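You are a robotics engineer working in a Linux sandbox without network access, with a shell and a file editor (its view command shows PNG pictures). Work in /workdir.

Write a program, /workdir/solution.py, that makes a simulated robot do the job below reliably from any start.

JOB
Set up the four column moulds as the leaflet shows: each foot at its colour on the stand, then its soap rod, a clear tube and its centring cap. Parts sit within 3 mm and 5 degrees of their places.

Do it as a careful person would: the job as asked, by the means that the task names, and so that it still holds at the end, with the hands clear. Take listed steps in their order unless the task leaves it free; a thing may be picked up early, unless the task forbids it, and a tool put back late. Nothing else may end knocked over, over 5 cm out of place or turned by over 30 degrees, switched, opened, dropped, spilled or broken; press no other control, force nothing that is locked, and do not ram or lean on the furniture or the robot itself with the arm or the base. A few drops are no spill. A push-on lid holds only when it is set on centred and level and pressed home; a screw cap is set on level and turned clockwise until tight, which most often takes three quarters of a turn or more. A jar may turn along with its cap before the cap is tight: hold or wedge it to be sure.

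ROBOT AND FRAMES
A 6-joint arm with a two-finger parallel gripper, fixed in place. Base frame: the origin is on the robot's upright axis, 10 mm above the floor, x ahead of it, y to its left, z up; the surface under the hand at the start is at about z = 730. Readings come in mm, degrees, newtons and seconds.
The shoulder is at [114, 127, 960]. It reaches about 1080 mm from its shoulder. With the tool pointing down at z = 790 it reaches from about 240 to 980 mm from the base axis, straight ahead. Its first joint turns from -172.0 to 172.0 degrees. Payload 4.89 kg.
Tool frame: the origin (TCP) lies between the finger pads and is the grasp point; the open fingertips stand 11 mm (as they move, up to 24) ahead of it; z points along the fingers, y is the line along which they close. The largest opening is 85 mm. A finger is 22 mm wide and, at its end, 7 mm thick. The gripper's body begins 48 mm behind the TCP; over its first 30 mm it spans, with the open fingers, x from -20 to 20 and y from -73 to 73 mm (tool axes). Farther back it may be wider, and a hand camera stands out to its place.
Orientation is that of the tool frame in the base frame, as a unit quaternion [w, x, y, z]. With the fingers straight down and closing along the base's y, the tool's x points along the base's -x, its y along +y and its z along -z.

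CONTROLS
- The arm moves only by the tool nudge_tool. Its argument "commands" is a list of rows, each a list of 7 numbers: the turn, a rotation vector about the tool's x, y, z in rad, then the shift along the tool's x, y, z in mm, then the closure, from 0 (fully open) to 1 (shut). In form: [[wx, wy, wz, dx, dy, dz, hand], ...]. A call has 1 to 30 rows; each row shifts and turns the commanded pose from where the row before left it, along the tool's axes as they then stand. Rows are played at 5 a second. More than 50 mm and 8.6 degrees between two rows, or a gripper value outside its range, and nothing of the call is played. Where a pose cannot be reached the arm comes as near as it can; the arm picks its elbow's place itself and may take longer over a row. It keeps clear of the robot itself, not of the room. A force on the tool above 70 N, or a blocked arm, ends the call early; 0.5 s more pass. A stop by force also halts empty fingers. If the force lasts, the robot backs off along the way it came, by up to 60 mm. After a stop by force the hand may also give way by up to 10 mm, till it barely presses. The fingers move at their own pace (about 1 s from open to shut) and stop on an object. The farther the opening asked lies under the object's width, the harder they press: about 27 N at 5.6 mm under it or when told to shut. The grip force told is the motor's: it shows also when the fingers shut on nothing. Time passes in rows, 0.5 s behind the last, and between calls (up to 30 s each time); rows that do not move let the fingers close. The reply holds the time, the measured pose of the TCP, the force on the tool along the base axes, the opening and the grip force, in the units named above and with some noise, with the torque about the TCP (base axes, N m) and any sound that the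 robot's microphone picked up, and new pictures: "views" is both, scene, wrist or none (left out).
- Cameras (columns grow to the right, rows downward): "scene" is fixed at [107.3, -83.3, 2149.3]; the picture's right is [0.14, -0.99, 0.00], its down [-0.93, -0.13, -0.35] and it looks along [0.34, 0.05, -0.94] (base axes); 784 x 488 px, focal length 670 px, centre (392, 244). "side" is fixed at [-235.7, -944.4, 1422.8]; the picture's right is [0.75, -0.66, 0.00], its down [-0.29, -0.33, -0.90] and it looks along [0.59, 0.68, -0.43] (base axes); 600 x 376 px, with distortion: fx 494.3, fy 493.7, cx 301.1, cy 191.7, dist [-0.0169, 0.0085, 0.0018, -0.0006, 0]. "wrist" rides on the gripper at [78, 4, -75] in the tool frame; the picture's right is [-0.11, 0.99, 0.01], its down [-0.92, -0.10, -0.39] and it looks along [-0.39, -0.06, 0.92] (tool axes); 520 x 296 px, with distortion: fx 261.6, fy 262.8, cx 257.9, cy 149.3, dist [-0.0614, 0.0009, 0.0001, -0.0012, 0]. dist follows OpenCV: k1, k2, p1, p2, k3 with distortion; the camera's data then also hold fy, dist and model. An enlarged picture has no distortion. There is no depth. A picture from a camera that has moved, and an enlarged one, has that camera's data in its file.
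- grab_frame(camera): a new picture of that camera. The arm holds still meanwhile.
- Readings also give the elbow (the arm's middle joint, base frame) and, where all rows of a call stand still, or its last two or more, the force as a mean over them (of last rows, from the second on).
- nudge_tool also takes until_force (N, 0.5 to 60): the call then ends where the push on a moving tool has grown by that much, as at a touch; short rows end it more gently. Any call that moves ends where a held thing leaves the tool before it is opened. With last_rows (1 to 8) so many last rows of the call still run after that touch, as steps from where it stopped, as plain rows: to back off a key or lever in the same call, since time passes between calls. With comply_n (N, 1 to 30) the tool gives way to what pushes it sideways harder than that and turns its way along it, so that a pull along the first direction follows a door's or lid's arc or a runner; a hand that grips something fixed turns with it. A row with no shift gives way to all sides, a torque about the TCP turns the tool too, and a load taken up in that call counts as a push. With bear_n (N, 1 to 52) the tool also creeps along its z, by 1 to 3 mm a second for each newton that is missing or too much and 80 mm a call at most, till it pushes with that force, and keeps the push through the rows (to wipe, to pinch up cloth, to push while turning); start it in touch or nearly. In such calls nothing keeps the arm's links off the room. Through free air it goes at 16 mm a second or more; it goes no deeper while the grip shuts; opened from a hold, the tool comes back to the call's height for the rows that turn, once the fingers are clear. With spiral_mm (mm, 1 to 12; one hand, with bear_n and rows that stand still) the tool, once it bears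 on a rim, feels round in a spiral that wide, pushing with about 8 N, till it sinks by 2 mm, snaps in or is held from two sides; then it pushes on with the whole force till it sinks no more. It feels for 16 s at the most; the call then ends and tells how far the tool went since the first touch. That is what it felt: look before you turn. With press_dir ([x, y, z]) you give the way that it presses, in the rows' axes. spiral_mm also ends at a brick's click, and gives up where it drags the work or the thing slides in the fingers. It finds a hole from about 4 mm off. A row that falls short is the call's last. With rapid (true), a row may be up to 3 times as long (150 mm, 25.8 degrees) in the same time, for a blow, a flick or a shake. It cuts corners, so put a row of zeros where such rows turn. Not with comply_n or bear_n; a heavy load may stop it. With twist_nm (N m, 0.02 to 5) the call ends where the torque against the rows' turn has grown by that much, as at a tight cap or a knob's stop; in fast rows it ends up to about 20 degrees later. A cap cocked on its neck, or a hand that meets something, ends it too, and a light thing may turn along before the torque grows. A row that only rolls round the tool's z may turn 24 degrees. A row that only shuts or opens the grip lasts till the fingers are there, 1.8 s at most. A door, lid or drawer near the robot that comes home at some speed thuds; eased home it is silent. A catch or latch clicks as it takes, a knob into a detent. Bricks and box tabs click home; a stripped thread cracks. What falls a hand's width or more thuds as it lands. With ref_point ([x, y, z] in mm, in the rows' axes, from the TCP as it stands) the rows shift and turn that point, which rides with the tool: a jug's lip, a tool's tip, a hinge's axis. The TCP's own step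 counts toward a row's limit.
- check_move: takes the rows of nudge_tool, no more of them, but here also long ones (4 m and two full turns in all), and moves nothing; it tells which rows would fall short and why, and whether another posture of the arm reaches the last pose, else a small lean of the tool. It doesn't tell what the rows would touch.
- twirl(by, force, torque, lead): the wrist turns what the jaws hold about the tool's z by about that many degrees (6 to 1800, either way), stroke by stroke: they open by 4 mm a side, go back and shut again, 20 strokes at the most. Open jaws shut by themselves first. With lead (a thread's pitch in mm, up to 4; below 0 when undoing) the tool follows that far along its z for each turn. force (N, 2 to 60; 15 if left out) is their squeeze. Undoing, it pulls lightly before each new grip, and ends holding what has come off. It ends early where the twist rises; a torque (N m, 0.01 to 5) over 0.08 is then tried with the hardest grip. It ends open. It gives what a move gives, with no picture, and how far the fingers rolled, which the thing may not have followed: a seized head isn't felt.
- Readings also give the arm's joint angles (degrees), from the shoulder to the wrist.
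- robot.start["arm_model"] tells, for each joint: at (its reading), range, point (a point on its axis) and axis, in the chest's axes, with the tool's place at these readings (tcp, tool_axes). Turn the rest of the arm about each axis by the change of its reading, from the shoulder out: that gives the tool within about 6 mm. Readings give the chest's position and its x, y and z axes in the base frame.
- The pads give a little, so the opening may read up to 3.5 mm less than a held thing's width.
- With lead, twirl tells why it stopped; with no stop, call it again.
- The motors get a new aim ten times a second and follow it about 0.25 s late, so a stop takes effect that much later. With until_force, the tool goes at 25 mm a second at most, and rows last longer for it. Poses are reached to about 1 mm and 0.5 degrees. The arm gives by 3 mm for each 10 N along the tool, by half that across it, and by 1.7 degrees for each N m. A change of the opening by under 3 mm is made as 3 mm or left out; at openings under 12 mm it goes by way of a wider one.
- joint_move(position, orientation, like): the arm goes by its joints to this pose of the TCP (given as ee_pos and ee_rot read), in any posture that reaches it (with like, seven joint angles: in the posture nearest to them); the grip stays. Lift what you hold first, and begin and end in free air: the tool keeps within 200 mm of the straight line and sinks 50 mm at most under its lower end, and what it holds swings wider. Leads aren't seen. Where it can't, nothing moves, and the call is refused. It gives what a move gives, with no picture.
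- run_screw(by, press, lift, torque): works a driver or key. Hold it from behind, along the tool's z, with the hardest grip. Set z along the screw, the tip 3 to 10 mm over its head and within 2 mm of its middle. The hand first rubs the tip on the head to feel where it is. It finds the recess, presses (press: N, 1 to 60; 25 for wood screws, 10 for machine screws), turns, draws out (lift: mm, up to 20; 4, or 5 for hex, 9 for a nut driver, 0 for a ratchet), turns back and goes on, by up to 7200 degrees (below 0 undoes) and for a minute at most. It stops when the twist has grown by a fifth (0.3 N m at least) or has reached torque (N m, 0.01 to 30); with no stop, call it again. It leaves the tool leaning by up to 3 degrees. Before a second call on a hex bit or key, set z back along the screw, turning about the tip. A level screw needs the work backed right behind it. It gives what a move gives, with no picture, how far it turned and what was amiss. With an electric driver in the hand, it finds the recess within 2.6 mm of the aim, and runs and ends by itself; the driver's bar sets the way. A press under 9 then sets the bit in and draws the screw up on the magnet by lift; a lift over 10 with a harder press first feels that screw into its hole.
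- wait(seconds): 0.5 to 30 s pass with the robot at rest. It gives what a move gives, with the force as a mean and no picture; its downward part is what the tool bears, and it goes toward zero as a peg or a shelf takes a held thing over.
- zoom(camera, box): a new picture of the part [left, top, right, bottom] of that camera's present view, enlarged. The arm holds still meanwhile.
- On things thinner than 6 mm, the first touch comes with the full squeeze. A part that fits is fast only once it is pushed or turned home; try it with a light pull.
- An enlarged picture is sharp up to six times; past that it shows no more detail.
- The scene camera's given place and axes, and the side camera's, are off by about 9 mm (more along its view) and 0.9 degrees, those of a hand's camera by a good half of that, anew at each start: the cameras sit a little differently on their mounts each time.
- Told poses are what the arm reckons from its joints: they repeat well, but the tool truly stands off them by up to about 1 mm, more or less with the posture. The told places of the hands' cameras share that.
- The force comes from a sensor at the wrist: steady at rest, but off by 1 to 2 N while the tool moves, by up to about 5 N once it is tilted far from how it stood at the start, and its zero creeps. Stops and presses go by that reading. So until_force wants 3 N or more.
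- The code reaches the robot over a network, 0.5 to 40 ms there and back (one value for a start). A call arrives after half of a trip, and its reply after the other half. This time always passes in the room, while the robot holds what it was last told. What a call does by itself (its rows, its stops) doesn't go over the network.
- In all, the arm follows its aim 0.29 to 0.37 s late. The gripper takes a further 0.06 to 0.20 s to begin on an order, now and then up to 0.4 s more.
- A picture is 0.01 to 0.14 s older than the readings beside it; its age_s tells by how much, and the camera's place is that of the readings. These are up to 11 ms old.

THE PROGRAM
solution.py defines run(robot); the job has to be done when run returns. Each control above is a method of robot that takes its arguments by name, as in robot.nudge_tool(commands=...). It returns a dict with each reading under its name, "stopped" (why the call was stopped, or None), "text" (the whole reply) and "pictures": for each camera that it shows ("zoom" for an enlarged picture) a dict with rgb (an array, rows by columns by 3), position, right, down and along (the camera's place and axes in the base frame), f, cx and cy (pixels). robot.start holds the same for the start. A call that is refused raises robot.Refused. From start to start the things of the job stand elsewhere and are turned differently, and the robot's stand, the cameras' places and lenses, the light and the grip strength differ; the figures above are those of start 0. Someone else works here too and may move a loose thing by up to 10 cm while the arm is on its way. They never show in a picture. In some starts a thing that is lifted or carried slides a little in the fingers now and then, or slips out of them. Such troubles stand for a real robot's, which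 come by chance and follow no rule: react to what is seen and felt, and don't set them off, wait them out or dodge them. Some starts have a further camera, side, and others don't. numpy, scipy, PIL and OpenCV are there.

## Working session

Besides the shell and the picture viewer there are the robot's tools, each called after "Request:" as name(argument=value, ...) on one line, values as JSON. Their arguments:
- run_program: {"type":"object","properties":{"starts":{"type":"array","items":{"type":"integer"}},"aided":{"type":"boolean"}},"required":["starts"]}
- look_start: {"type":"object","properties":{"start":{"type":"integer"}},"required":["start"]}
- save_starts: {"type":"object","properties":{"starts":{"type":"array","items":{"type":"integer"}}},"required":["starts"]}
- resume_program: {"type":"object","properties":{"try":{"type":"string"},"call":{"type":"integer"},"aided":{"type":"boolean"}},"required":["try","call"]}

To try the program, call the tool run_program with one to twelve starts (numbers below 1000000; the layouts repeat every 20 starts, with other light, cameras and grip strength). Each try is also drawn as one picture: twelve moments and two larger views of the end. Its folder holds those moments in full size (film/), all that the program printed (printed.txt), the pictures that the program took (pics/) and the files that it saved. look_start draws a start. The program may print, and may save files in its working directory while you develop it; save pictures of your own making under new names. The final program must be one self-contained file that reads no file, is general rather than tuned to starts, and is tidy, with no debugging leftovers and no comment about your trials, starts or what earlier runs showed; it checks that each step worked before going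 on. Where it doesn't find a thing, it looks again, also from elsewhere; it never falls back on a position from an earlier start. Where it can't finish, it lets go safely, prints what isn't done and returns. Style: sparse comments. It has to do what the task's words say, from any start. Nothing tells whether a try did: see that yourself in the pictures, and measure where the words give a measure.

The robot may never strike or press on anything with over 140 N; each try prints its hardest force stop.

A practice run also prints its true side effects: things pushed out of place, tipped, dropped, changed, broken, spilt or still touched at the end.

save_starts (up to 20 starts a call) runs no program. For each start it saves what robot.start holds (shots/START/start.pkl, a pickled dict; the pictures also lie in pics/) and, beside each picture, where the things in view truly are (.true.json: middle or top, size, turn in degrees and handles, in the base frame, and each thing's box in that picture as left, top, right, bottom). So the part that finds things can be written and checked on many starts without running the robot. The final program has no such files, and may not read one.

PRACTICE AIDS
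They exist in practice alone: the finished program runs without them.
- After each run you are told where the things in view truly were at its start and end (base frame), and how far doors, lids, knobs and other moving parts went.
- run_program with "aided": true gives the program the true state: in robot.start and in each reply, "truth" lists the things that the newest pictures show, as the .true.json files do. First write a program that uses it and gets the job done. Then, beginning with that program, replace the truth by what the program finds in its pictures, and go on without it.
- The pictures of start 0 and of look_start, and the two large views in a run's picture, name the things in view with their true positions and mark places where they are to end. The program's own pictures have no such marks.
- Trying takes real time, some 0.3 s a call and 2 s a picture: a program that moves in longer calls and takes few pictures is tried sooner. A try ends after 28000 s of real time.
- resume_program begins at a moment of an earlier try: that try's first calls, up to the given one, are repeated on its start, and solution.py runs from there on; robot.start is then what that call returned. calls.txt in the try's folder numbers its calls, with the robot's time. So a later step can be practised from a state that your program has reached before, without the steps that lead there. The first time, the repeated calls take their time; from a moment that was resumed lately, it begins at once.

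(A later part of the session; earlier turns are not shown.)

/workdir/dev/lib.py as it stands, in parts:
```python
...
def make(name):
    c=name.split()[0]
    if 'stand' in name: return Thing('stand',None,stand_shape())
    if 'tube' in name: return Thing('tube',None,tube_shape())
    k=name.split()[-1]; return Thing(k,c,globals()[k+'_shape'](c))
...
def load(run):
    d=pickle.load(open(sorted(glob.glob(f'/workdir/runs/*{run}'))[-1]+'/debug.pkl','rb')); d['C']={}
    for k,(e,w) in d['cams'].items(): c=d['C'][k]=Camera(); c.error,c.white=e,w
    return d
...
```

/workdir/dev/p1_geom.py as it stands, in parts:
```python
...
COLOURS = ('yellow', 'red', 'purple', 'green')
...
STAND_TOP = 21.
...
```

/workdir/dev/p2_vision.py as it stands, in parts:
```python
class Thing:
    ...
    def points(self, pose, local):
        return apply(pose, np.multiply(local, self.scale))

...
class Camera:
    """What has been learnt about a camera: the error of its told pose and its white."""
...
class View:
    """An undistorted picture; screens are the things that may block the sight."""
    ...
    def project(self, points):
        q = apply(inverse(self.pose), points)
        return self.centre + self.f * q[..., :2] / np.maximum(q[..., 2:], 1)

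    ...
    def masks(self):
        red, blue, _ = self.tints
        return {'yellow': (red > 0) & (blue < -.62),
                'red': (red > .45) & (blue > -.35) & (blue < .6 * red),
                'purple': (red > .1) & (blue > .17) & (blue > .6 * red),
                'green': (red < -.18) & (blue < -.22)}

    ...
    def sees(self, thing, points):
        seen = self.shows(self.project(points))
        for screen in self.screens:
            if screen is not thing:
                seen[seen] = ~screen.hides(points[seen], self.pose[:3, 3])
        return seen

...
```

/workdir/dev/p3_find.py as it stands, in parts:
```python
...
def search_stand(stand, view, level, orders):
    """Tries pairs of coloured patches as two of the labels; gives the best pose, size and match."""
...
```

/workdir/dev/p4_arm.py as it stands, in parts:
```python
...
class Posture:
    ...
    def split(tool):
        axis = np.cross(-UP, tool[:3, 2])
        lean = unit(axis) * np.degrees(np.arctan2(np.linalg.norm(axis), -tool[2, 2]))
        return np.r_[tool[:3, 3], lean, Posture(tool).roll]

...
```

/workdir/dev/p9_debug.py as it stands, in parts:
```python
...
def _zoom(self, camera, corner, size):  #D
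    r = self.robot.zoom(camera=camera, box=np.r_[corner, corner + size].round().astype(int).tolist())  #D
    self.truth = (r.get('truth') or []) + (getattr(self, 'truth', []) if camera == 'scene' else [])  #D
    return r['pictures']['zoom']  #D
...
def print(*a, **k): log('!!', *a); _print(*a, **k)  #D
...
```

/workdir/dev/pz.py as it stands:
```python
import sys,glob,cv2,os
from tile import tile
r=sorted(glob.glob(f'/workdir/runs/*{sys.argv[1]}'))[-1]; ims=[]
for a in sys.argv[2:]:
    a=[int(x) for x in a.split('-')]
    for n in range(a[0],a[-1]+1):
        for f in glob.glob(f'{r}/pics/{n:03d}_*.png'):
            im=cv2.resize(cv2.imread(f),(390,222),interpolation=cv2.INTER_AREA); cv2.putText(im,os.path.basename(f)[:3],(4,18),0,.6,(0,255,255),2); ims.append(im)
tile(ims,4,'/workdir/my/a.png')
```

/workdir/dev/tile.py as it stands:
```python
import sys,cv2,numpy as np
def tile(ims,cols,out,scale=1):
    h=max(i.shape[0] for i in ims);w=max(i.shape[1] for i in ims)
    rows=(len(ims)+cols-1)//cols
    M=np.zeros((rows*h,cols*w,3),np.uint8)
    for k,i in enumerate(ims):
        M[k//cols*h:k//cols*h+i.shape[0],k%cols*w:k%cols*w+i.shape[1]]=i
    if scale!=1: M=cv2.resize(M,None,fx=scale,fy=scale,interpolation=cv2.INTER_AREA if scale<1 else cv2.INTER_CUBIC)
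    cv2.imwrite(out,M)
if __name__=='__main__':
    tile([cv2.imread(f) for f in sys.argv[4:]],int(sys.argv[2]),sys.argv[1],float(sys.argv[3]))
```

View /workdir/my/a.png

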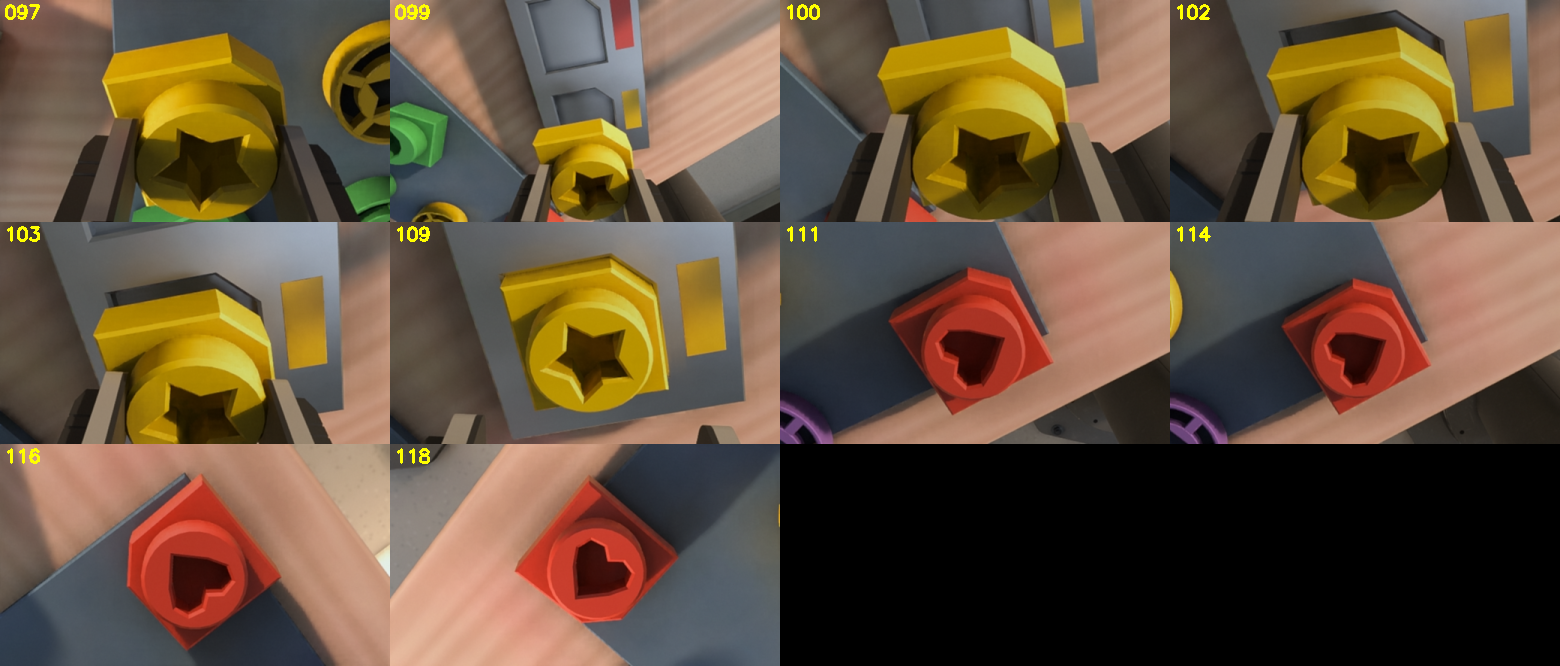

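```bash
cd /workdir/dev; cat ../runs/016_start53/pics/111_zoom.json; echo; sed -n 1,12p ../runs/016_start53/calls.txt | cut -c1-200; sed -n 108,126p ../runs/016_start53/calls.txt | cut -c1-160; cat p4_arm.py
```

```text
{"position": [464.2, 54.7, 992.6], "right": [-0.5239, -0.8513, 0.0273], "down": [-0.7771, 0.4908, 0.3939], "along": [-0.3488, 0.1851, -0.9188], "f": 677.7, "cx": 273.4, "cy": 198.2, "age_s": 0.035}
1 3.5 s nudge_tool
2 3.6 s zoom
3 6.9 s nudge_tool
4 6.9 s zoom
5 9.4 s nudge_tool
6 9.5 s zoom
7 12.8 s nudge_tool
8 12.8 s zoom
9 16.1 s nudge_tool
10 16.2 s zoom
11 18.9 s nudge_tool
12 18.9 s zoom
108 238.3 s zoom
109 238.3 s zoom
110 250.3 s nudge_tool
111 250.4 s zoom
112 253.7 s nudge_tool
113 253.8 s zoom
114 257.7 s nudge_tool
115 257.7 s zoom
116 264.1 s nudge_tool
117 264.2 s zoom
118 292.4 s nudge_tool
119 294.3 s nudge_tool
120 294.3 s zoom
121 298.6 s nudge_tool
122 300.8 s nudge_tool
123 300.8 s zoom
124 300.9 s zoom
125 300.9 s zoom
126 301.0 s zoom


# ---------------------------------------------------------------- the arm

SHOULDER = np.array([60., 0., 960.])
FULL_OPENING = 85.


class Mishap(Exception):
    """A step did not go as planned."""


def fingertip(width):
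    return np.sqrt(57 ** 2 - (width / 2 - 5.5) ** 2) - 32.6


def lean_of(tool):
    return 180 - tilt_of(tool)


class Posture:
    """The arm's first and last joint, its stretch and its wrist for a pose of the tool."""

    def __init__(self, tool):
        wrist = apply(tool, (0, 0, -242)) - SHOULDER
        radius = np.hypot(*wrist[:2])
        self.swing = np.degrees(np.arctan2(wrist[1], wrist[0]) - np.arcsin(min(1, 134 / radius)))
        ahead, aside = turn(z=self.swing)[:3, :2].T
        back = unit(np.cross(aside, tool[:3, 2]))
        self.roll = -np.degrees(np.arctan2(back @ tool[:3, 1], back @ tool[:3, 0]))
        knuckle = wrist + 100 * back
        self.stretch = np.hypot(knuckle @ ahead, knuckle[2])
        self.joints = SHOULDER + [wrist, knuckle, knuckle - 70 * aside, knuckle - 140 * aside]
        self.possible = radius > 190 and 170 < self.stretch < 806 and abs(self.roll) < 165


def pointing_down(place, roll):
    tool = shift(*place) @ turn(y=180)
    return tool @ turn(z=roll - Posture(tool).roll)


def within_reach(tool):
    inward = shift(*2 * unit(SHOULDER[:2] - tool[:2, 3]))
    for _ in range(200):
        if Posture(tool).stretch < 808:
            return tool
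        tool = inward @ tool
    raise Mishap('a pose is out of reach')


def path(start, end, step):
    """Poses along a straight line, turning the way that the last joint allows."""
    def split(tool):
        axis = np.cross(-UP, tool[:3, 2])
        lean = unit(axis) * np.degrees(np.arctan2(np.linalg.norm(axis), -tool[2, 2]))
        return np.r_[tool[:3, 3], lean, Posture(tool).roll]

    def joined(values):
        tool = shift(*values[:3]) @ turn(*values[3:6]) @ turn(y=180)
        return tool @ turn(z=values[6] - Posture(tool).roll)

    a, b = split(start), split(end)
    fewest = int(max(distance(a[:3], b[:3]) / step, abs(a[6] - b[6]) / 30)) + 1
    for count in range(fewest, fewest + 90):
        poses = [joined(values) for values in np.linspace(a, b, count + 1)]
        if all(np.linalg.norm(turn_of(inverse(p) @ q)) < 8.3 for p, q in zip(poses, poses[1:])):
            return poses[1:]
    raise Mishap('the wrist has no smooth way to a pose')


class Hand:
    """The gripper and its camera as boxes, with the fingers anywhere between two widths."""

    def __init__(self, tool, width, opened):
        tip, inner, outer = fingertip(width), width / 2, opened / 2
        finger = np.array([[(-12, inner, tip - 38), (12, outer + 7, tip)],
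                           [(-12, inner, tip - 45), (12, outer + 14, tip - 6)],
                           [(-20, inner, -55), (20, outer + 31, tip - 42)]])
        body = [[(-20, -73, -100), (20, 73, -48)], [(-38, -38, -200), (38, 38, -70)],
                [(-55, -25, -125), (-30, 25, -85)], [(30, -26, -120), (106, 30, -72)]]
        self.tool, self.boxes = tool, np.sort(np.vstack([finger, finger * (1, -1, 1), body]), axis=1)

    def hides(self, points, eye):
        points, eye = apply(inverse(self.tool), points), apply(inverse(self.tool), eye)
        spans = [ray_box(points, eye - points, low - .5, high + .5) for low, high in self.boxes[:6]]
        return np.any([leave > np.maximum(enter, 0) for enter, leave in spans], axis=0)

    def gaps(self, points):
        """The distance from each box, and from each wrist joint, to the nearest of the points."""
        points = points[distance(points, apply(self.tool, (0, 0, -130))) < 270]
        local = apply(inverse(self.tool), points)[:, None]
        boxes = distance(local, local.clip(self.boxes[:, 0], self.boxes[:, 1]))
        return np.c_[boxes, distance(points[:, None], Posture(self.tool).joints) - 65].min(0, initial=200)

    def lowest(self):
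        """The heights of the lowest points of the fingers and of all the rest."""
        heights = self.tool[2, 3] + (self.boxes * self.tool[2, :3]).min(1).sum(1)
        return heights[:6].min(), min(heights[6:].min(), Posture(self.tool).joints[:, 2].min() - 65)


class Arm:
    """Moves the tool to poses, and keeps track of the part that it holds."""

    def __init__(self, robot):
        self.robot, self.state = robot, robot.start
        self.aim = self.tool
        self.opening = FULL_OPENING
        self.held = self.hold = None

    @property
    def tool(self):
        return frame(Rotation.from_quat(np.roll(self.state['ee_rot'], -1)).as_matrix(), self.state['ee_pos'])

    @property
    def width(self):
        return self.state['gripper_width']

    def send(self, poses, **options):
        steps = [inverse(a) @ b for a, b in zip([self.aim] + poses, poses)]
        rows = [np.r_[np.radians(turn_of(s)), s[:3, 3], 1 - self.opening / FULL_OPENING] for s in steps]
        self.state = self.robot.nudge_tool(commands=np.round(rows, 6).tolist(), **options)
        stopped, tool = self.state['stopped'], self.tool
        if stopped: log('   stop', stopped[11:45], self.state['ee_pos'], self.state['wrist_force'], self.width)  #D
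        self.aim = poses[-1]
        miss = inverse(self.aim) @ tool
        astray = np.linalg.norm(miss[:3, 3]) > 4 or np.linalg.norm(turn_of(miss)) > 2
        if astray and not options and not stopped: log('   astray', miss[:3, 3], turn_of(miss), repr(self.state['text'][-200:]))  #D
        if options and np.linalg.norm(turn_of(miss)) < 2:
            self.aim = frame(self.aim[:3, :3], (tool if stopped or astray else self.aim)[:3, 3])
        elif stopped or astray:
            self.aim = tool
        elif np.array_equal(poses[-1], poses[max(-2, -len(poses))]):
            self.aim = self.aim @ shift(*miss[:3, 3] / 5) @ turn(*turn_of(miss) / 5)
        if self.held:
            self.held.pose = tool @ self.hold
            if self.width < 10 or 'left the tool' in (stopped or ''):
                part, self.held = self.held, None
                part.lose()
                raise Mishap(f'the {part} left the fingers')
        if stopped and not options:
            raise Mishap(stopped)
        return bool(stopped)

    def move(self, *goals, step=40., **options):
        """Goes through the goals in straight lines; tells whether a touch ended the move."""
        poses = [pose for a, b in zip((self.aim, *goals), goals) for pose in path(a, b, step)]
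        poses += poses[-1:]
        return any(self.send(poses[i:i + 30], **options) for i in range(0, len(poses), 30))

    def ease_to(self, *goals):
        """Moves slowly where nothing should be in the way, and backs off if something is."""
        if self.move(*goals, step=10, until_force=6):
            self.move(shift(z=10) @ self.aim)
            raise Mishap('something was in the way of the hand')

    def open_to(self, width):
        self.opening = min(width, FULL_OPENING)
        self.send([self.aim] * 3)

    def take(self, part):
        self.held, self.hold = part, inverse(self.tool) @ part.pose

    def release(self):
        self.held = None
        self.open_to(self.width + RELEASE_GAP)

    def tool_for(self, pose):
        return pose @ inverse(self.hold)


# ---------------------------------------------------------------- choosing a grasp

APPROACH_GAP = 17.
RELEASE_GAP = 10.
MAX_LEAN = 62.


def pinches(part):
    """Yields (pose in the part, width, lowest z for the fingers, cost) of the ways to pinch a part."""
    outline, length = part.shape.walls[0].outline, part.shape.high[2]
    fallen = int(part.reversible and tilt_of(part.pose) > 20)
    if part.kind == 'foot':
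        belts = [(circle(22), 29, 20, 0), (outline, 15, None, 4), (outline, 5, None, 5)]
    elif part.kind == 'cap':
        belts = [(outline, 10, None, 0)]
    else:
        belts = [(outline, length - 14, None, 0)] + [(outline, length / 2, None, 12)] * fallen
    for outline, height, floor, cost in belts:
        spans = outline @ np.roll(polygon(1, 360), -90, 0).T * part.scale
        widths, centres = np.ptp(spans, axis=0), (spans.max(0) + spans.min(0)) / 2
        round_part = np.ptp(widths) < .5
        flats = (widths < np.roll(widths, 1)) & (widths <= np.roll(widths, -1)) & ~round_part
        others = (np.arange(360) % (10 if fallen else 15) == 0) & (outline is not KEYED_SQUARE)
        for angle in np.flatnonzero((flats | others) & (widths < 62)):
            yield (turn(z=angle) @ shift(0, centres[angle], height * part.scale), widths[angle],
                   floor and floor * part.scale, cost + 6 * (not (flats[angle] or round_part)))


def deepest_bite(pinch, width, floors):
    """How far the fingertips may pass a pinch, given (part's pose, height of the floor) pairs."""
    bite = 14.
    for pose, floor in floors:
        x, y, z, height = (pose @ pinch)[2]
        bite = min(bite, (height - floor - 2 - 11 * abs(x) - (width / 2 + 7) * abs(y)) / max(-z, .01))
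    return bite


class Berth:
    """Goals for a part that differ only in place and heading, each with a cost of its own."""

    def __init__(self, goals, floor, max_lean, hand_cost):
        self.goals = sorted(goals, key=lambda item: item[0])
        self.least, self.attitude = self.goals[0]
        self.floor, self.max_lean, self.hand_cost = floor, max_lean, hand_cost

    def lean_cost(self, tool):
        lean = lean_of(self.attitude @ tool)
        return lean ** 2 / 400 if lean < self.max_lean else np.inf

    def best(self, tool, width):
        """The cheapest (cost, goal) for a part in which the tool has the given pose."""
        best, leaning = (np.inf, None), self.lean_cost(tool)
        for cost, goal in self.goals:
            if cost + leaning < best[0]:
                cost += leaning + self.hand_cost(Hand(goal @ tool, width, width + RELEASE_GAP))
                best = min(best, (cost, goal), key=lambda item: item[0])
        return best


Grasp = namedtuple('Grasp', 'pose tool width berth')


def plan_grasp(part, berths, hand_cost, failed):
    """The cheapest grasp that works both where the part lies and at one of the berths.

    A grasp's tool is the tool's pose in the part; failed holds where the tool was in grasps that did not work.
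    """
    outline = part.outline()
    poses = [part.pose] + [part.flipped(part.pose)] * part.reversible
    options = []
    for pose, (pinch, width, floor, cost), pitch in itertools.product(poses, pinches(part), range(0, 360, 15)):
        pinch = pinch @ turn(y=pitch)
        tool = pose @ pinch
        lean = lean_of(tool)
        if lean < MAX_LEAN:
            cost += lean / 15 + lean ** 2 / 400 + lean_of(pinch) / 8 + 40 * abs(tool[2, 1]) * (tilt_of(pose) > 45)
            for other in failed:
                x, y, z = (tool * other)[:3, :3].sum(0)
                cost += (y ** 4 * (5 + 8 * (z > .9)) + (x > .8)) * (distance(tool[:3, 3], other[:3, 3]) < 35)
            floors = [(pose, outline[:, 2].min())] + [(np.eye(4), floor)] * bool(floor)
            options += [(cost + berth.least + berth.lean_cost(pinch), cost, pose, pinch, width, floors, berth)
                        for berth in berths]

    best, lowest = None, np.inf
    for least, cost, pose, pinch, width, floors, berth in sorted(options, key=lambda option: option[0]):
        if least >= lowest:
            break
        deepest = deepest_bite(pinch, width, floors + [(berth.attitude, berth.floor)])
        for bite in [deepest] * int(deepest > -5) + [2] * int(deepest > 6):
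            tool = pinch @ shift(z=bite - fingertip(width))
            extra = hand_cost(Hand(pose @ tool, width, width + APPROACH_GAP))
            extra += (max(4, deepest) - bite) / 2 + max(0, -inverse(tool)[0, 3]) / 15
            if least + extra < lowest and Hand(pose @ tool, width + 4, width + 4).gaps(outline).min() > .5:
                total = cost + extra + berth.best(tool, width)[0]
                if total < lowest:
                    best, lowest = Grasp(pose, tool, width, berth), total
    if not best:
        raise Mishap(f'the {part} cannot be grasped where it lies')
    log(f'  plan cost {lowest:.1f} lean {lean_of(best.pose @ best.tool):.0f} {lean_of(best.berth.attitude @ best.tool):.0f} w {best.width:.1f} berth {berths.index(best.berth)} at', best.tool[:3, 3])  #D
    return best
```

```bash
cd /workdir/dev; python3 pz.py 016_start53 20-42 119-124
```

```text
(no output)
```

View /workdir/my/a.png

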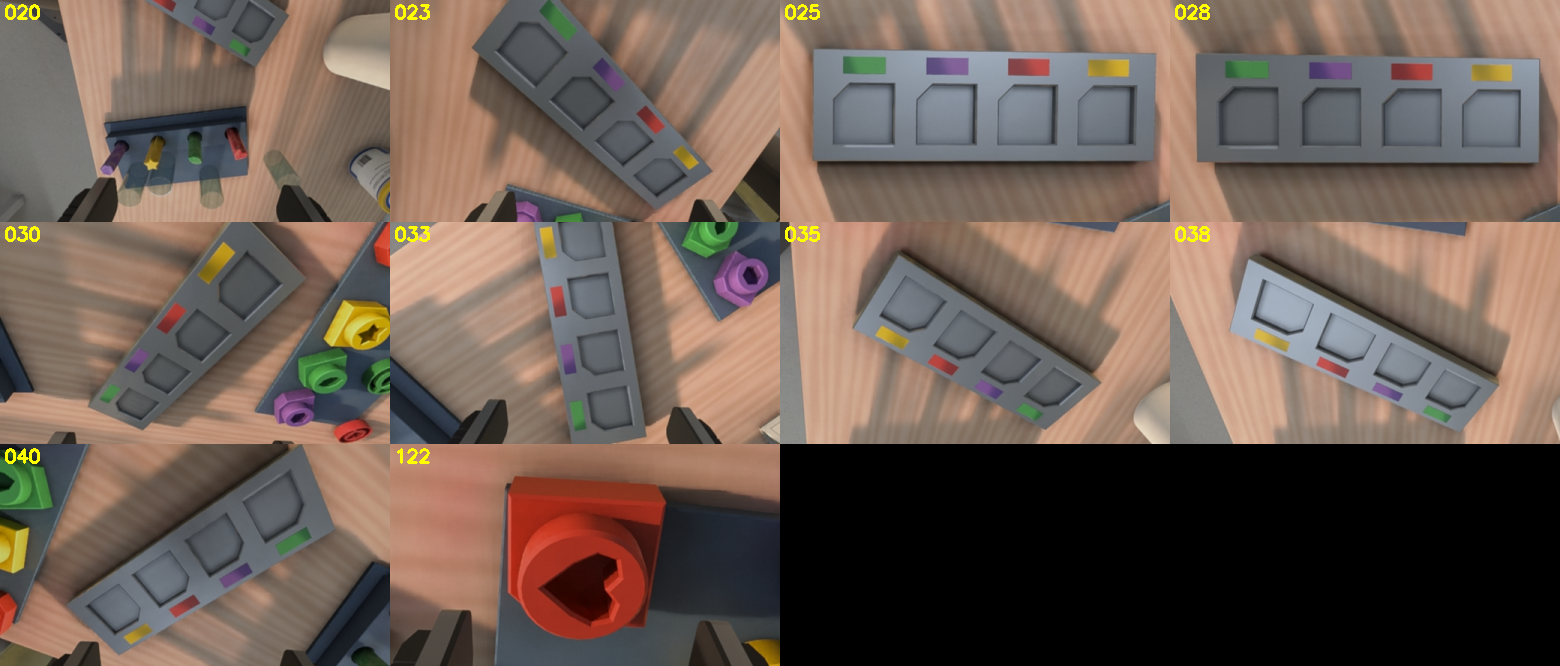

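```bash
cd /workdir/dev; cat >> lib.py <<'EOF'
import json
def raw(run,n,cam=None):
    r=sorted(glob.glob(f'/workdir/runs/*{run}'))[-1]; f=glob.glob(f'{r}/pics/{n:03d}_zoom.png')[0]
    p=json.load(open(f[:-4]+'.json')); p['rgb']=cv2.imread(f)[:,:,::-1].copy()
    return View(p,cam or Camera())
def rawlist(run):
    r=sorted(glob.glob(f'/workdir/runs/*{run}'))[-1]
    return sorted(int(f.split('/')[-1].split('_')[0]) for f in glob.glob(f'{r}/pics/*_zoom.png'))
EOF
cat > t40.py <<'EOF'
from lib import *
cam=Camera(); st=make('stand'); orders=list(itertools.permutations(range(4)))
v=raw('016_start53',23,cam)
pose,sc,m=search_stand(st,v,740,orders); st.pose,st.scale=pose,sc
pts=st.points(pose,[(x,44,STAND_TOP) for x in range(-150,151,5)]); px=v.project(pts[v.sees(st,pts)]).astype(int)
w=np.median(v.rgb[px[:,1],px[:,0]],axis=0); cam.white=w/w[1]; print('white',cam.white)
ims=[]
for n in (30,97,111,118,122,109):
    v=raw('016_start53',n,cam); im=v.rgb[:,:,::-1].copy(); o=np.zeros_like(im)
    for c,col in zip(COLOURS,[(0,255,255),(0,0,255),(255,0,255),(0,255,0)]): o[v.masks[c]]|=np.uint8(col)
    ims+=[cv2.resize(im,(390,222)),cv2.resize(o,(390,222))]
    if n==122:
        for name,(x,y) in dict(top=(200,200),side=(260,55),base=(330,100),table=(80,150),table2=(140,100),mat=(450,150)).items(): print(name,v.rgb[y,x],[round(float(t[y,x]),2) for t in v.tints])
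tile(ims,4,'/workdir/my/a.png')
EOF
python3 t40.py
```

```text
white [0.97 1.   1.01]
top [165  48  33] [1.22, -0.36, 3.93]
side [136  53  32] [0.95, -0.49, 4.02]
base [144  41  27] [1.24, -0.38, 3.76]
table [186 131 109] [0.38, -0.18, 4.89]
table2 [162 116  95] [0.35, -0.21, 4.78]
mat [35 39 49] [-0.08, 0.19, 3.75]
```

View /workdir/my/a.png

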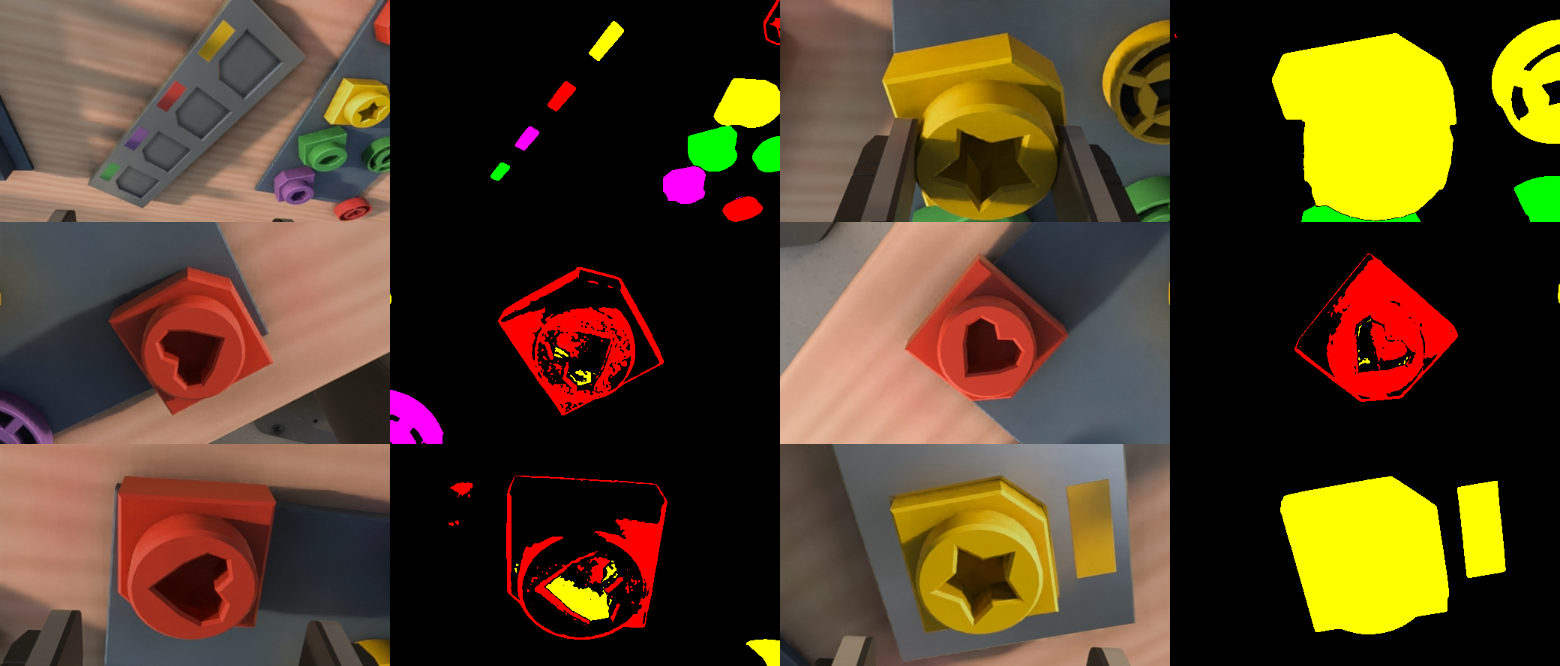

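```bash
cd /workdir; ls shots | head -30; ls shots/3 shots/3/pics; cat shots/3/pics/000_scene.true.json | head -c 1500
```

```text
0
1
10
11
12
13
14
15
16
17
18
19
2
3
4
5
6
7
8
9
shots/3:
pics
start.pkl

shots/3/pics:
000_scene.json
000_scene.png
000_scene.true.json
000_side.json
000_side.png
000_side.true.json
000_wrist.json
000_wrist.png
000_wrist.true.json
{"time_s": 0.0, "things": [{"name": "column mould stand", "centre": [630.0, -149.0, 756.0], "size": [313.0, 99.0, 20.0], "yaw": -87.0, "tilt": 0, "foot_top_z": [746.0, 766.0], "box": [350, 181, 431, 284]}, {"name": "yellow mould foot", "centre": [625.0, 117.0, 770.0], "size": [51.0, 51.0, 32.0], "yaw": -25.0, "tilt": 0, "foot_top_z": [754.0, 786.0], "box": [276, 347, 313, 381]}, {"name": "yellow soap star rod", "centre": [629.0, -409.0, 808.0], "size": [25.0, 24.0, 103.0], "yaw": 160.0, "tilt": 0, "foot_top_z": [757.0, 859.0], "box": [435, 132, 450, 160]}, {"name": "clear mould tube", "centre": [519.0, -548.0, 793.0], "size": [48.0, 48.0, 85.0], "yaw": 140.0, "tilt": 12, "foot_top_z": [744.0, 842.0], "box": [503, 109, 539, 151]}, {"name": "yellow centring cap", "centre": [738.0, 198.0, 761.0], "size": [55.0, 55.0, 15.0], "yaw": 44.0, "tilt": 0, "foot_top_z": [754.0, 769.0], "box": [207, 349, 238, 379]}, {"name": "red mould foot", "centre": [525.0, 98.0, 770.0], "size": [51.0, 51.0, 32.0], "yaw": -145.0, "tilt": 0, "foot_top_z": [754.0, 786.0], "box": [328, 370, 357, 399]}, {"name": "red soap heart rod", "centre": [779.0, -440.0, 808.0], "size": [25.0, 22.0, 103.0], "yaw": -51.0, "tilt": 0, "foot_top_z": [757.0, 859.0], "box": [387, 84, 398, 115]}, {"name": "clear mould tube", "centre": [623.0, -502.0, 797.0], "size": [48.0, 48.0, 85.0], "yaw": 13.0, "tilt": 0, "foot_top_z": [754.0, 839.0], "box": [455, 100, 482,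 140]}, {"name": "red centring cap", "centre": [553.0, 186.0, 761
```

Request:
save_starts(starts=[1000,1001,1002,1003,1004,1005,1006,1007,1008,1009,1010,1011,1012,1013,1014,1015,1016,1017,1018,1019])

```text
shots/1000: start.pkl, pics/000_scene.true.json, pics/000_wrist.true.json, pics/000_side.true.json
shots/1001: start.pkl, pics/000_scene.true.json, pics/000_wrist.true.json, pics/000_side.true.json
shots/1002: start.pkl, pics/000_scene.true.json, pics/000_wrist.true.json, pics/000_side.true.json
shots/1003: start.pkl, pics/000_scene.true.json, pics/000_wrist.true.json, pics/000_side.true.json
shots/1004: start.pkl, pics/000_scene.true.json, pics/000_wrist.true.json, pics/000_side.true.json
shots/1005: start.pkl, pics/000_scene.true.json, pics/000_wrist.true.json, pics/000_side.true.json
shots/1006: start.pkl, pics/000_scene.true.json, pics/000_wrist.true.json, pics/000_side.true.json
shots/1007: start.pkl, pics/000_scene.true.json, pics/000_wrist.true.json, pics/000_side.true.json
shots/1008: start.pkl, pics/000_scene.true.json, pics/000_wrist.true.json, pics/000_side.true.json
shots/1009: start.pkl, pics/000_scene.true.json, pics/000_wrist.true.json, pics/000_side.true.json
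shots/1010: start.pkl, pics/000_scene.true.json, pics/000_wrist.true.json, pics/000_side.true.json
shots/1011: start.pkl, pics/000_scene.true.json, pics/000_wrist.true.json, pics/000_side.true.json
shots/1012: start.pkl, pics/000_scene.true.json, pics/000_wrist.true.json, pics/000_side.true.json
shots/1013: start.pkl, pics/000_scene.true.json, pics/000_wrist.true.json, pics/000_side.true.json
shots/1014: start.pkl, pics/000_scene.true.json, pics/000_wrist.true.json, pics/000_side.true.json
shots/1015: start.pkl, pics/000_scene.true.json, pics/000_wrist.true.json, pics/000_side.true.json
shots/1016: start.pkl, pics/000_scene.true.json, pics/000_wrist.true.json, pics/000_side.true.json
shots/1017: start.pkl, pics/000_scene.true.json, pics/000_wrist.true.json, pics/000_side.true.json
shots/1018: start.pkl, pics/000_scene.true.json, pics/000_wrist.true.json, pics/000_side.true.json
shots/1019: start.pkl, pics/000_scene.true.json, pics/000_wrist.true.json, pics/000_side.true.json
```

Request:
save_starts(starts=[1020,1021,1022,1023,1024,1025,1026,1027,1028,1029,1030,1031,1032,1033,1034,1035,1036,1037,1038,1039])

```text
shots/1020: start.pkl, pics/000_scene.true.json, pics/000_wrist.true.json, pics/000_side.true.json
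shots/1021: start.pkl, pics/000_scene.true.json, pics/000_wrist.true.json, pics/000_side.true.json
shots/1022: start.pkl, pics/000_scene.true.json, pics/000_wrist.true.json, pics/000_side.true.json
shots/1023: start.pkl, pics/000_scene.true.json, pics/000_wrist.true.json, pics/000_side.true.json
shots/1024: start.pkl, pics/000_scene.true.json, pics/000_wrist.true.json, pics/000_side.true.json
shots/1025: start.pkl, pics/000_scene.true.json, pics/000_wrist.true.json, pics/000_side.true.json
shots/1026: start.pkl, pics/000_scene.true.json, pics/000_wrist.true.json, pics/000_side.true.json
shots/1027: start.pkl, pics/000_scene.true.json, pics/000_wrist.true.json, pics/000_side.true.json
shots/1028: start.pkl, pics/000_scene.true.json, pics/000_wrist.true.json, pics/000_side.true.json
shots/1029: start.pkl, pics/000_scene.true.json, pics/000_wrist.true.json, pics/000_side.true.json
shots/1030: start.pkl, pics/000_scene.true.json, pics/000_wrist.true.json, pics/000_side.true.json
shots/1031: start.pkl, pics/000_scene.true.json, pics/000_wrist.true.json, pics/000_side.true.json
shots/1032: start.pkl, pics/000_scene.true.json, pics/000_wrist.true.json, pics/000_side.true.json
shots/1033: start.pkl, pics/000_scene.true.json, pics/000_wrist.true.json, pics/000_side.true.json
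shots/1034: start.pkl, pics/000_scene.true.json, pics/000_wrist.true.json, pics/000_side.true.json
shots/1035: start.pkl, pics/000_scene.true.json, pics/000_wrist.true.json, pics/000_side.true.json
shots/1036: start.pkl, pics/000_scene.true.json, pics/000_wrist.true.json, pics/000_side.true.json
shots/1037: start.pkl, pics/000_scene.true.json, pics/000_wrist.true.json, pics/000_side.true.json
shots/1038: start.pkl, pics/000_scene.true.json, pics/000_wrist.true.json, pics/000_side.true.json
shots/1039: start.pkl, pics/000_scene.true.json, pics/000_wrist.true.json, pics/000_side.true.json
```

Request:
save_starts(starts=[1040,1041,1042,1043,1044,1045,1046,1047,1048,1049,1050,1051,1052,1053,1054,1055,1056,1057,1058,1059])

```text
shots/1040: start.pkl, pics/000_scene.true.json, pics/000_wrist.true.json, pics/000_side.true.json
shots/1041: start.pkl, pics/000_scene.true.json, pics/000_wrist.true.json, pics/000_side.true.json
shots/1042: start.pkl, pics/000_scene.true.json, pics/000_wrist.true.json, pics/000_side.true.json
shots/1043: start.pkl, pics/000_scene.true.json, pics/000_wrist.true.json, pics/000_side.true.json
shots/1044: start.pkl, pics/000_scene.true.json, pics/000_wrist.true.json, pics/000_side.true.json
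shots/1045: start.pkl, pics/000_scene.true.json, pics/000_wrist.true.json, pics/000_side.true.json
shots/1046: start.pkl, pics/000_scene.true.json, pics/000_wrist.true.json, pics/000_side.true.json
shots/1047: start.pkl, pics/000_scene.true.json, pics/000_wrist.true.json, pics/000_side.true.json
shots/1048: start.pkl, pics/000_scene.true.json, pics/000_wrist.true.json, pics/000_side.true.json
shots/1049: start.pkl, pics/000_scene.true.json, pics/000_wrist.true.json, pics/000_side.true.json
shots/1050: start.pkl, pics/000_scene.true.json, pics/000_wrist.true.json, pics/000_side.true.json
shots/1051: start.pkl, pics/000_scene.true.json, pics/000_wrist.true.json, pics/000_side.true.json
shots/1052: start.pkl, pics/000_scene.true.json, pics/000_wrist.true.json, pics/000_side.true.json
shots/1053: start.pkl, pics/000_scene.true.json, pics/000_wrist.true.json, pics/000_side.true.json
shots/1054: start.pkl, pics/000_scene.true.json, pics/000_wrist.true.json, pics/000_side.true.json
shots/1055: start.pkl, pics/000_scene.true.json, pics/000_wrist.true.json, pics/000_side.true.json
shots/1056: start.pkl, pics/000_scene.true.json, pics/000_wrist.true.json, pics/000_side.true.json
shots/1057: start.pkl, pics/000_scene.true.json, pics/000_wrist.true.json, pics/000_side.true.json
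shots/1058: start.pkl, pics/000_scene.true.json, pics/000_wrist.true.json, pics/000_side.true.json
shots/1059: start.pkl, pics/000_scene.true.json, pics/000_wrist.true.json, pics/000_side.true.json
```

Request:
save_starts(starts=[1060,1061,1062,1063,1064,1065,1066,1067,1068,1069,1070,1071,1072,1073,1074,1075,1076,1077,49,53])

```text
shots/1060: start.pkl, pics/000_scene.true.json, pics/000_wrist.true.json, pics/000_side.true.json
shots/1061: start.pkl, pics/000_scene.true.json, pics/000_wrist.true.json, pics/000_side.true.json
shots/1062: start.pkl, pics/000_scene.true.json, pics/000_wrist.true.json, pics/000_side.true.json
shots/1063: start.pkl, pics/000_scene.true.json, pics/000_wrist.true.json, pics/000_side.true.json
shots/1064: start.pkl, pics/000_scene.true.json, pics/000_wrist.true.json, pics/000_side.true.json
shots/1065: start.pkl, pics/000_scene.true.json, pics/000_wrist.true.json, pics/000_side.true.json
shots/1066: start.pkl, pics/000_scene.true.json, pics/000_wrist.true.json, pics/000_side.true.json
shots/1067: start.pkl, pics/000_scene.true.json, pics/000_wrist.true.json, pics/000_side.true.json
shots/1068: start.pkl, pics/000_scene.true.json, pics/000_wrist.true.json, pics/000_side.true.json
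shots/1069: start.pkl, pics/000_scene.true.json, pics/000_wrist.true.json, pics/000_side.true.json
shots/1070: start.pkl, pics/000_scene.true.json, pics/000_wrist.true.json, pics/000_side.true.json
shots/1071: start.pkl, pics/000_scene.true.json, pics/000_wrist.true.json, pics/000_side.true.json
shots/1072: start.pkl, pics/000_scene.true.json, pics/000_wrist.true.json, pics/000_side.true.json
shots/1073: start.pkl, pics/000_scene.true.json, pics/000_wrist.true.json, pics/000_side.true.json
shots/1074: start.pkl, pics/000_scene.true.json, pics/000_wrist.true.json, pics/000_side.true.json
shots/1075: start.pkl, pics/000_scene.true.json, pics/000_wrist.true.json, pics/000_side.true.json
shots/1076: start.pkl, pics/000_scene.true.json, pics/000_wrist.true.json, pics/000_side.true.json
shots/1077: start.pkl, pics/000_scene.true.json, pics/000_wrist.true.json, pics/000_side.true.json
shots/49: start.pkl, pics/000_scene.true.json, pics/000_wrist.true.json, pics/000_side.true.json
shots/53: start.pkl, pics/000_scene.true.json, pics/000_wrist.true.json, pics/000_side.true.json
```

```bash
cd /workdir/dev; cat > t41.py <<'EOF'
from lib import *
ims=[]
S=sorted(int(p.split('/')[-1]) for p in glob.glob('/workdir/shots/*'))
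S=[s for s in S if s>=40]
for s in S[int(sys.argv[1]):int(sys.argv[2])]:
    im=cv2.imread(f'/workdir/shots/{s}/pics/000_scene.png'); T=json.load(open(f'/workdir/shots/{s}/pics/000_scene.true.json'))['things']
    B=np.array([t['box'] for t in T if 'box' in t and any(k in t['name'] for k in ('mould','rod','cap'))]); lo=B[:,:2].min(0)-10; hi=B[:,2:].max(0)+10
    c=(lo+hi)/2; w=max(hi[0]-lo[0],(hi[1]-lo[1])*1.25)
    im=cv2.resize(cv2.getRectSubPix(im,(int(w),int(w/1.25)),tuple(map(float,c))),(250,200),interpolation=cv2.INTER_AREA); cv2.putText(im,str(s),(4,16),0,.5,(0,255,255),1); ims.append(im)
tile(ims,8,'/workdir/my/'+sys.argv[3]+'.png')
EOF
python3 t41.py 0 40 a; python3 t41.py 40 80 b
```

```text
(no output)
```

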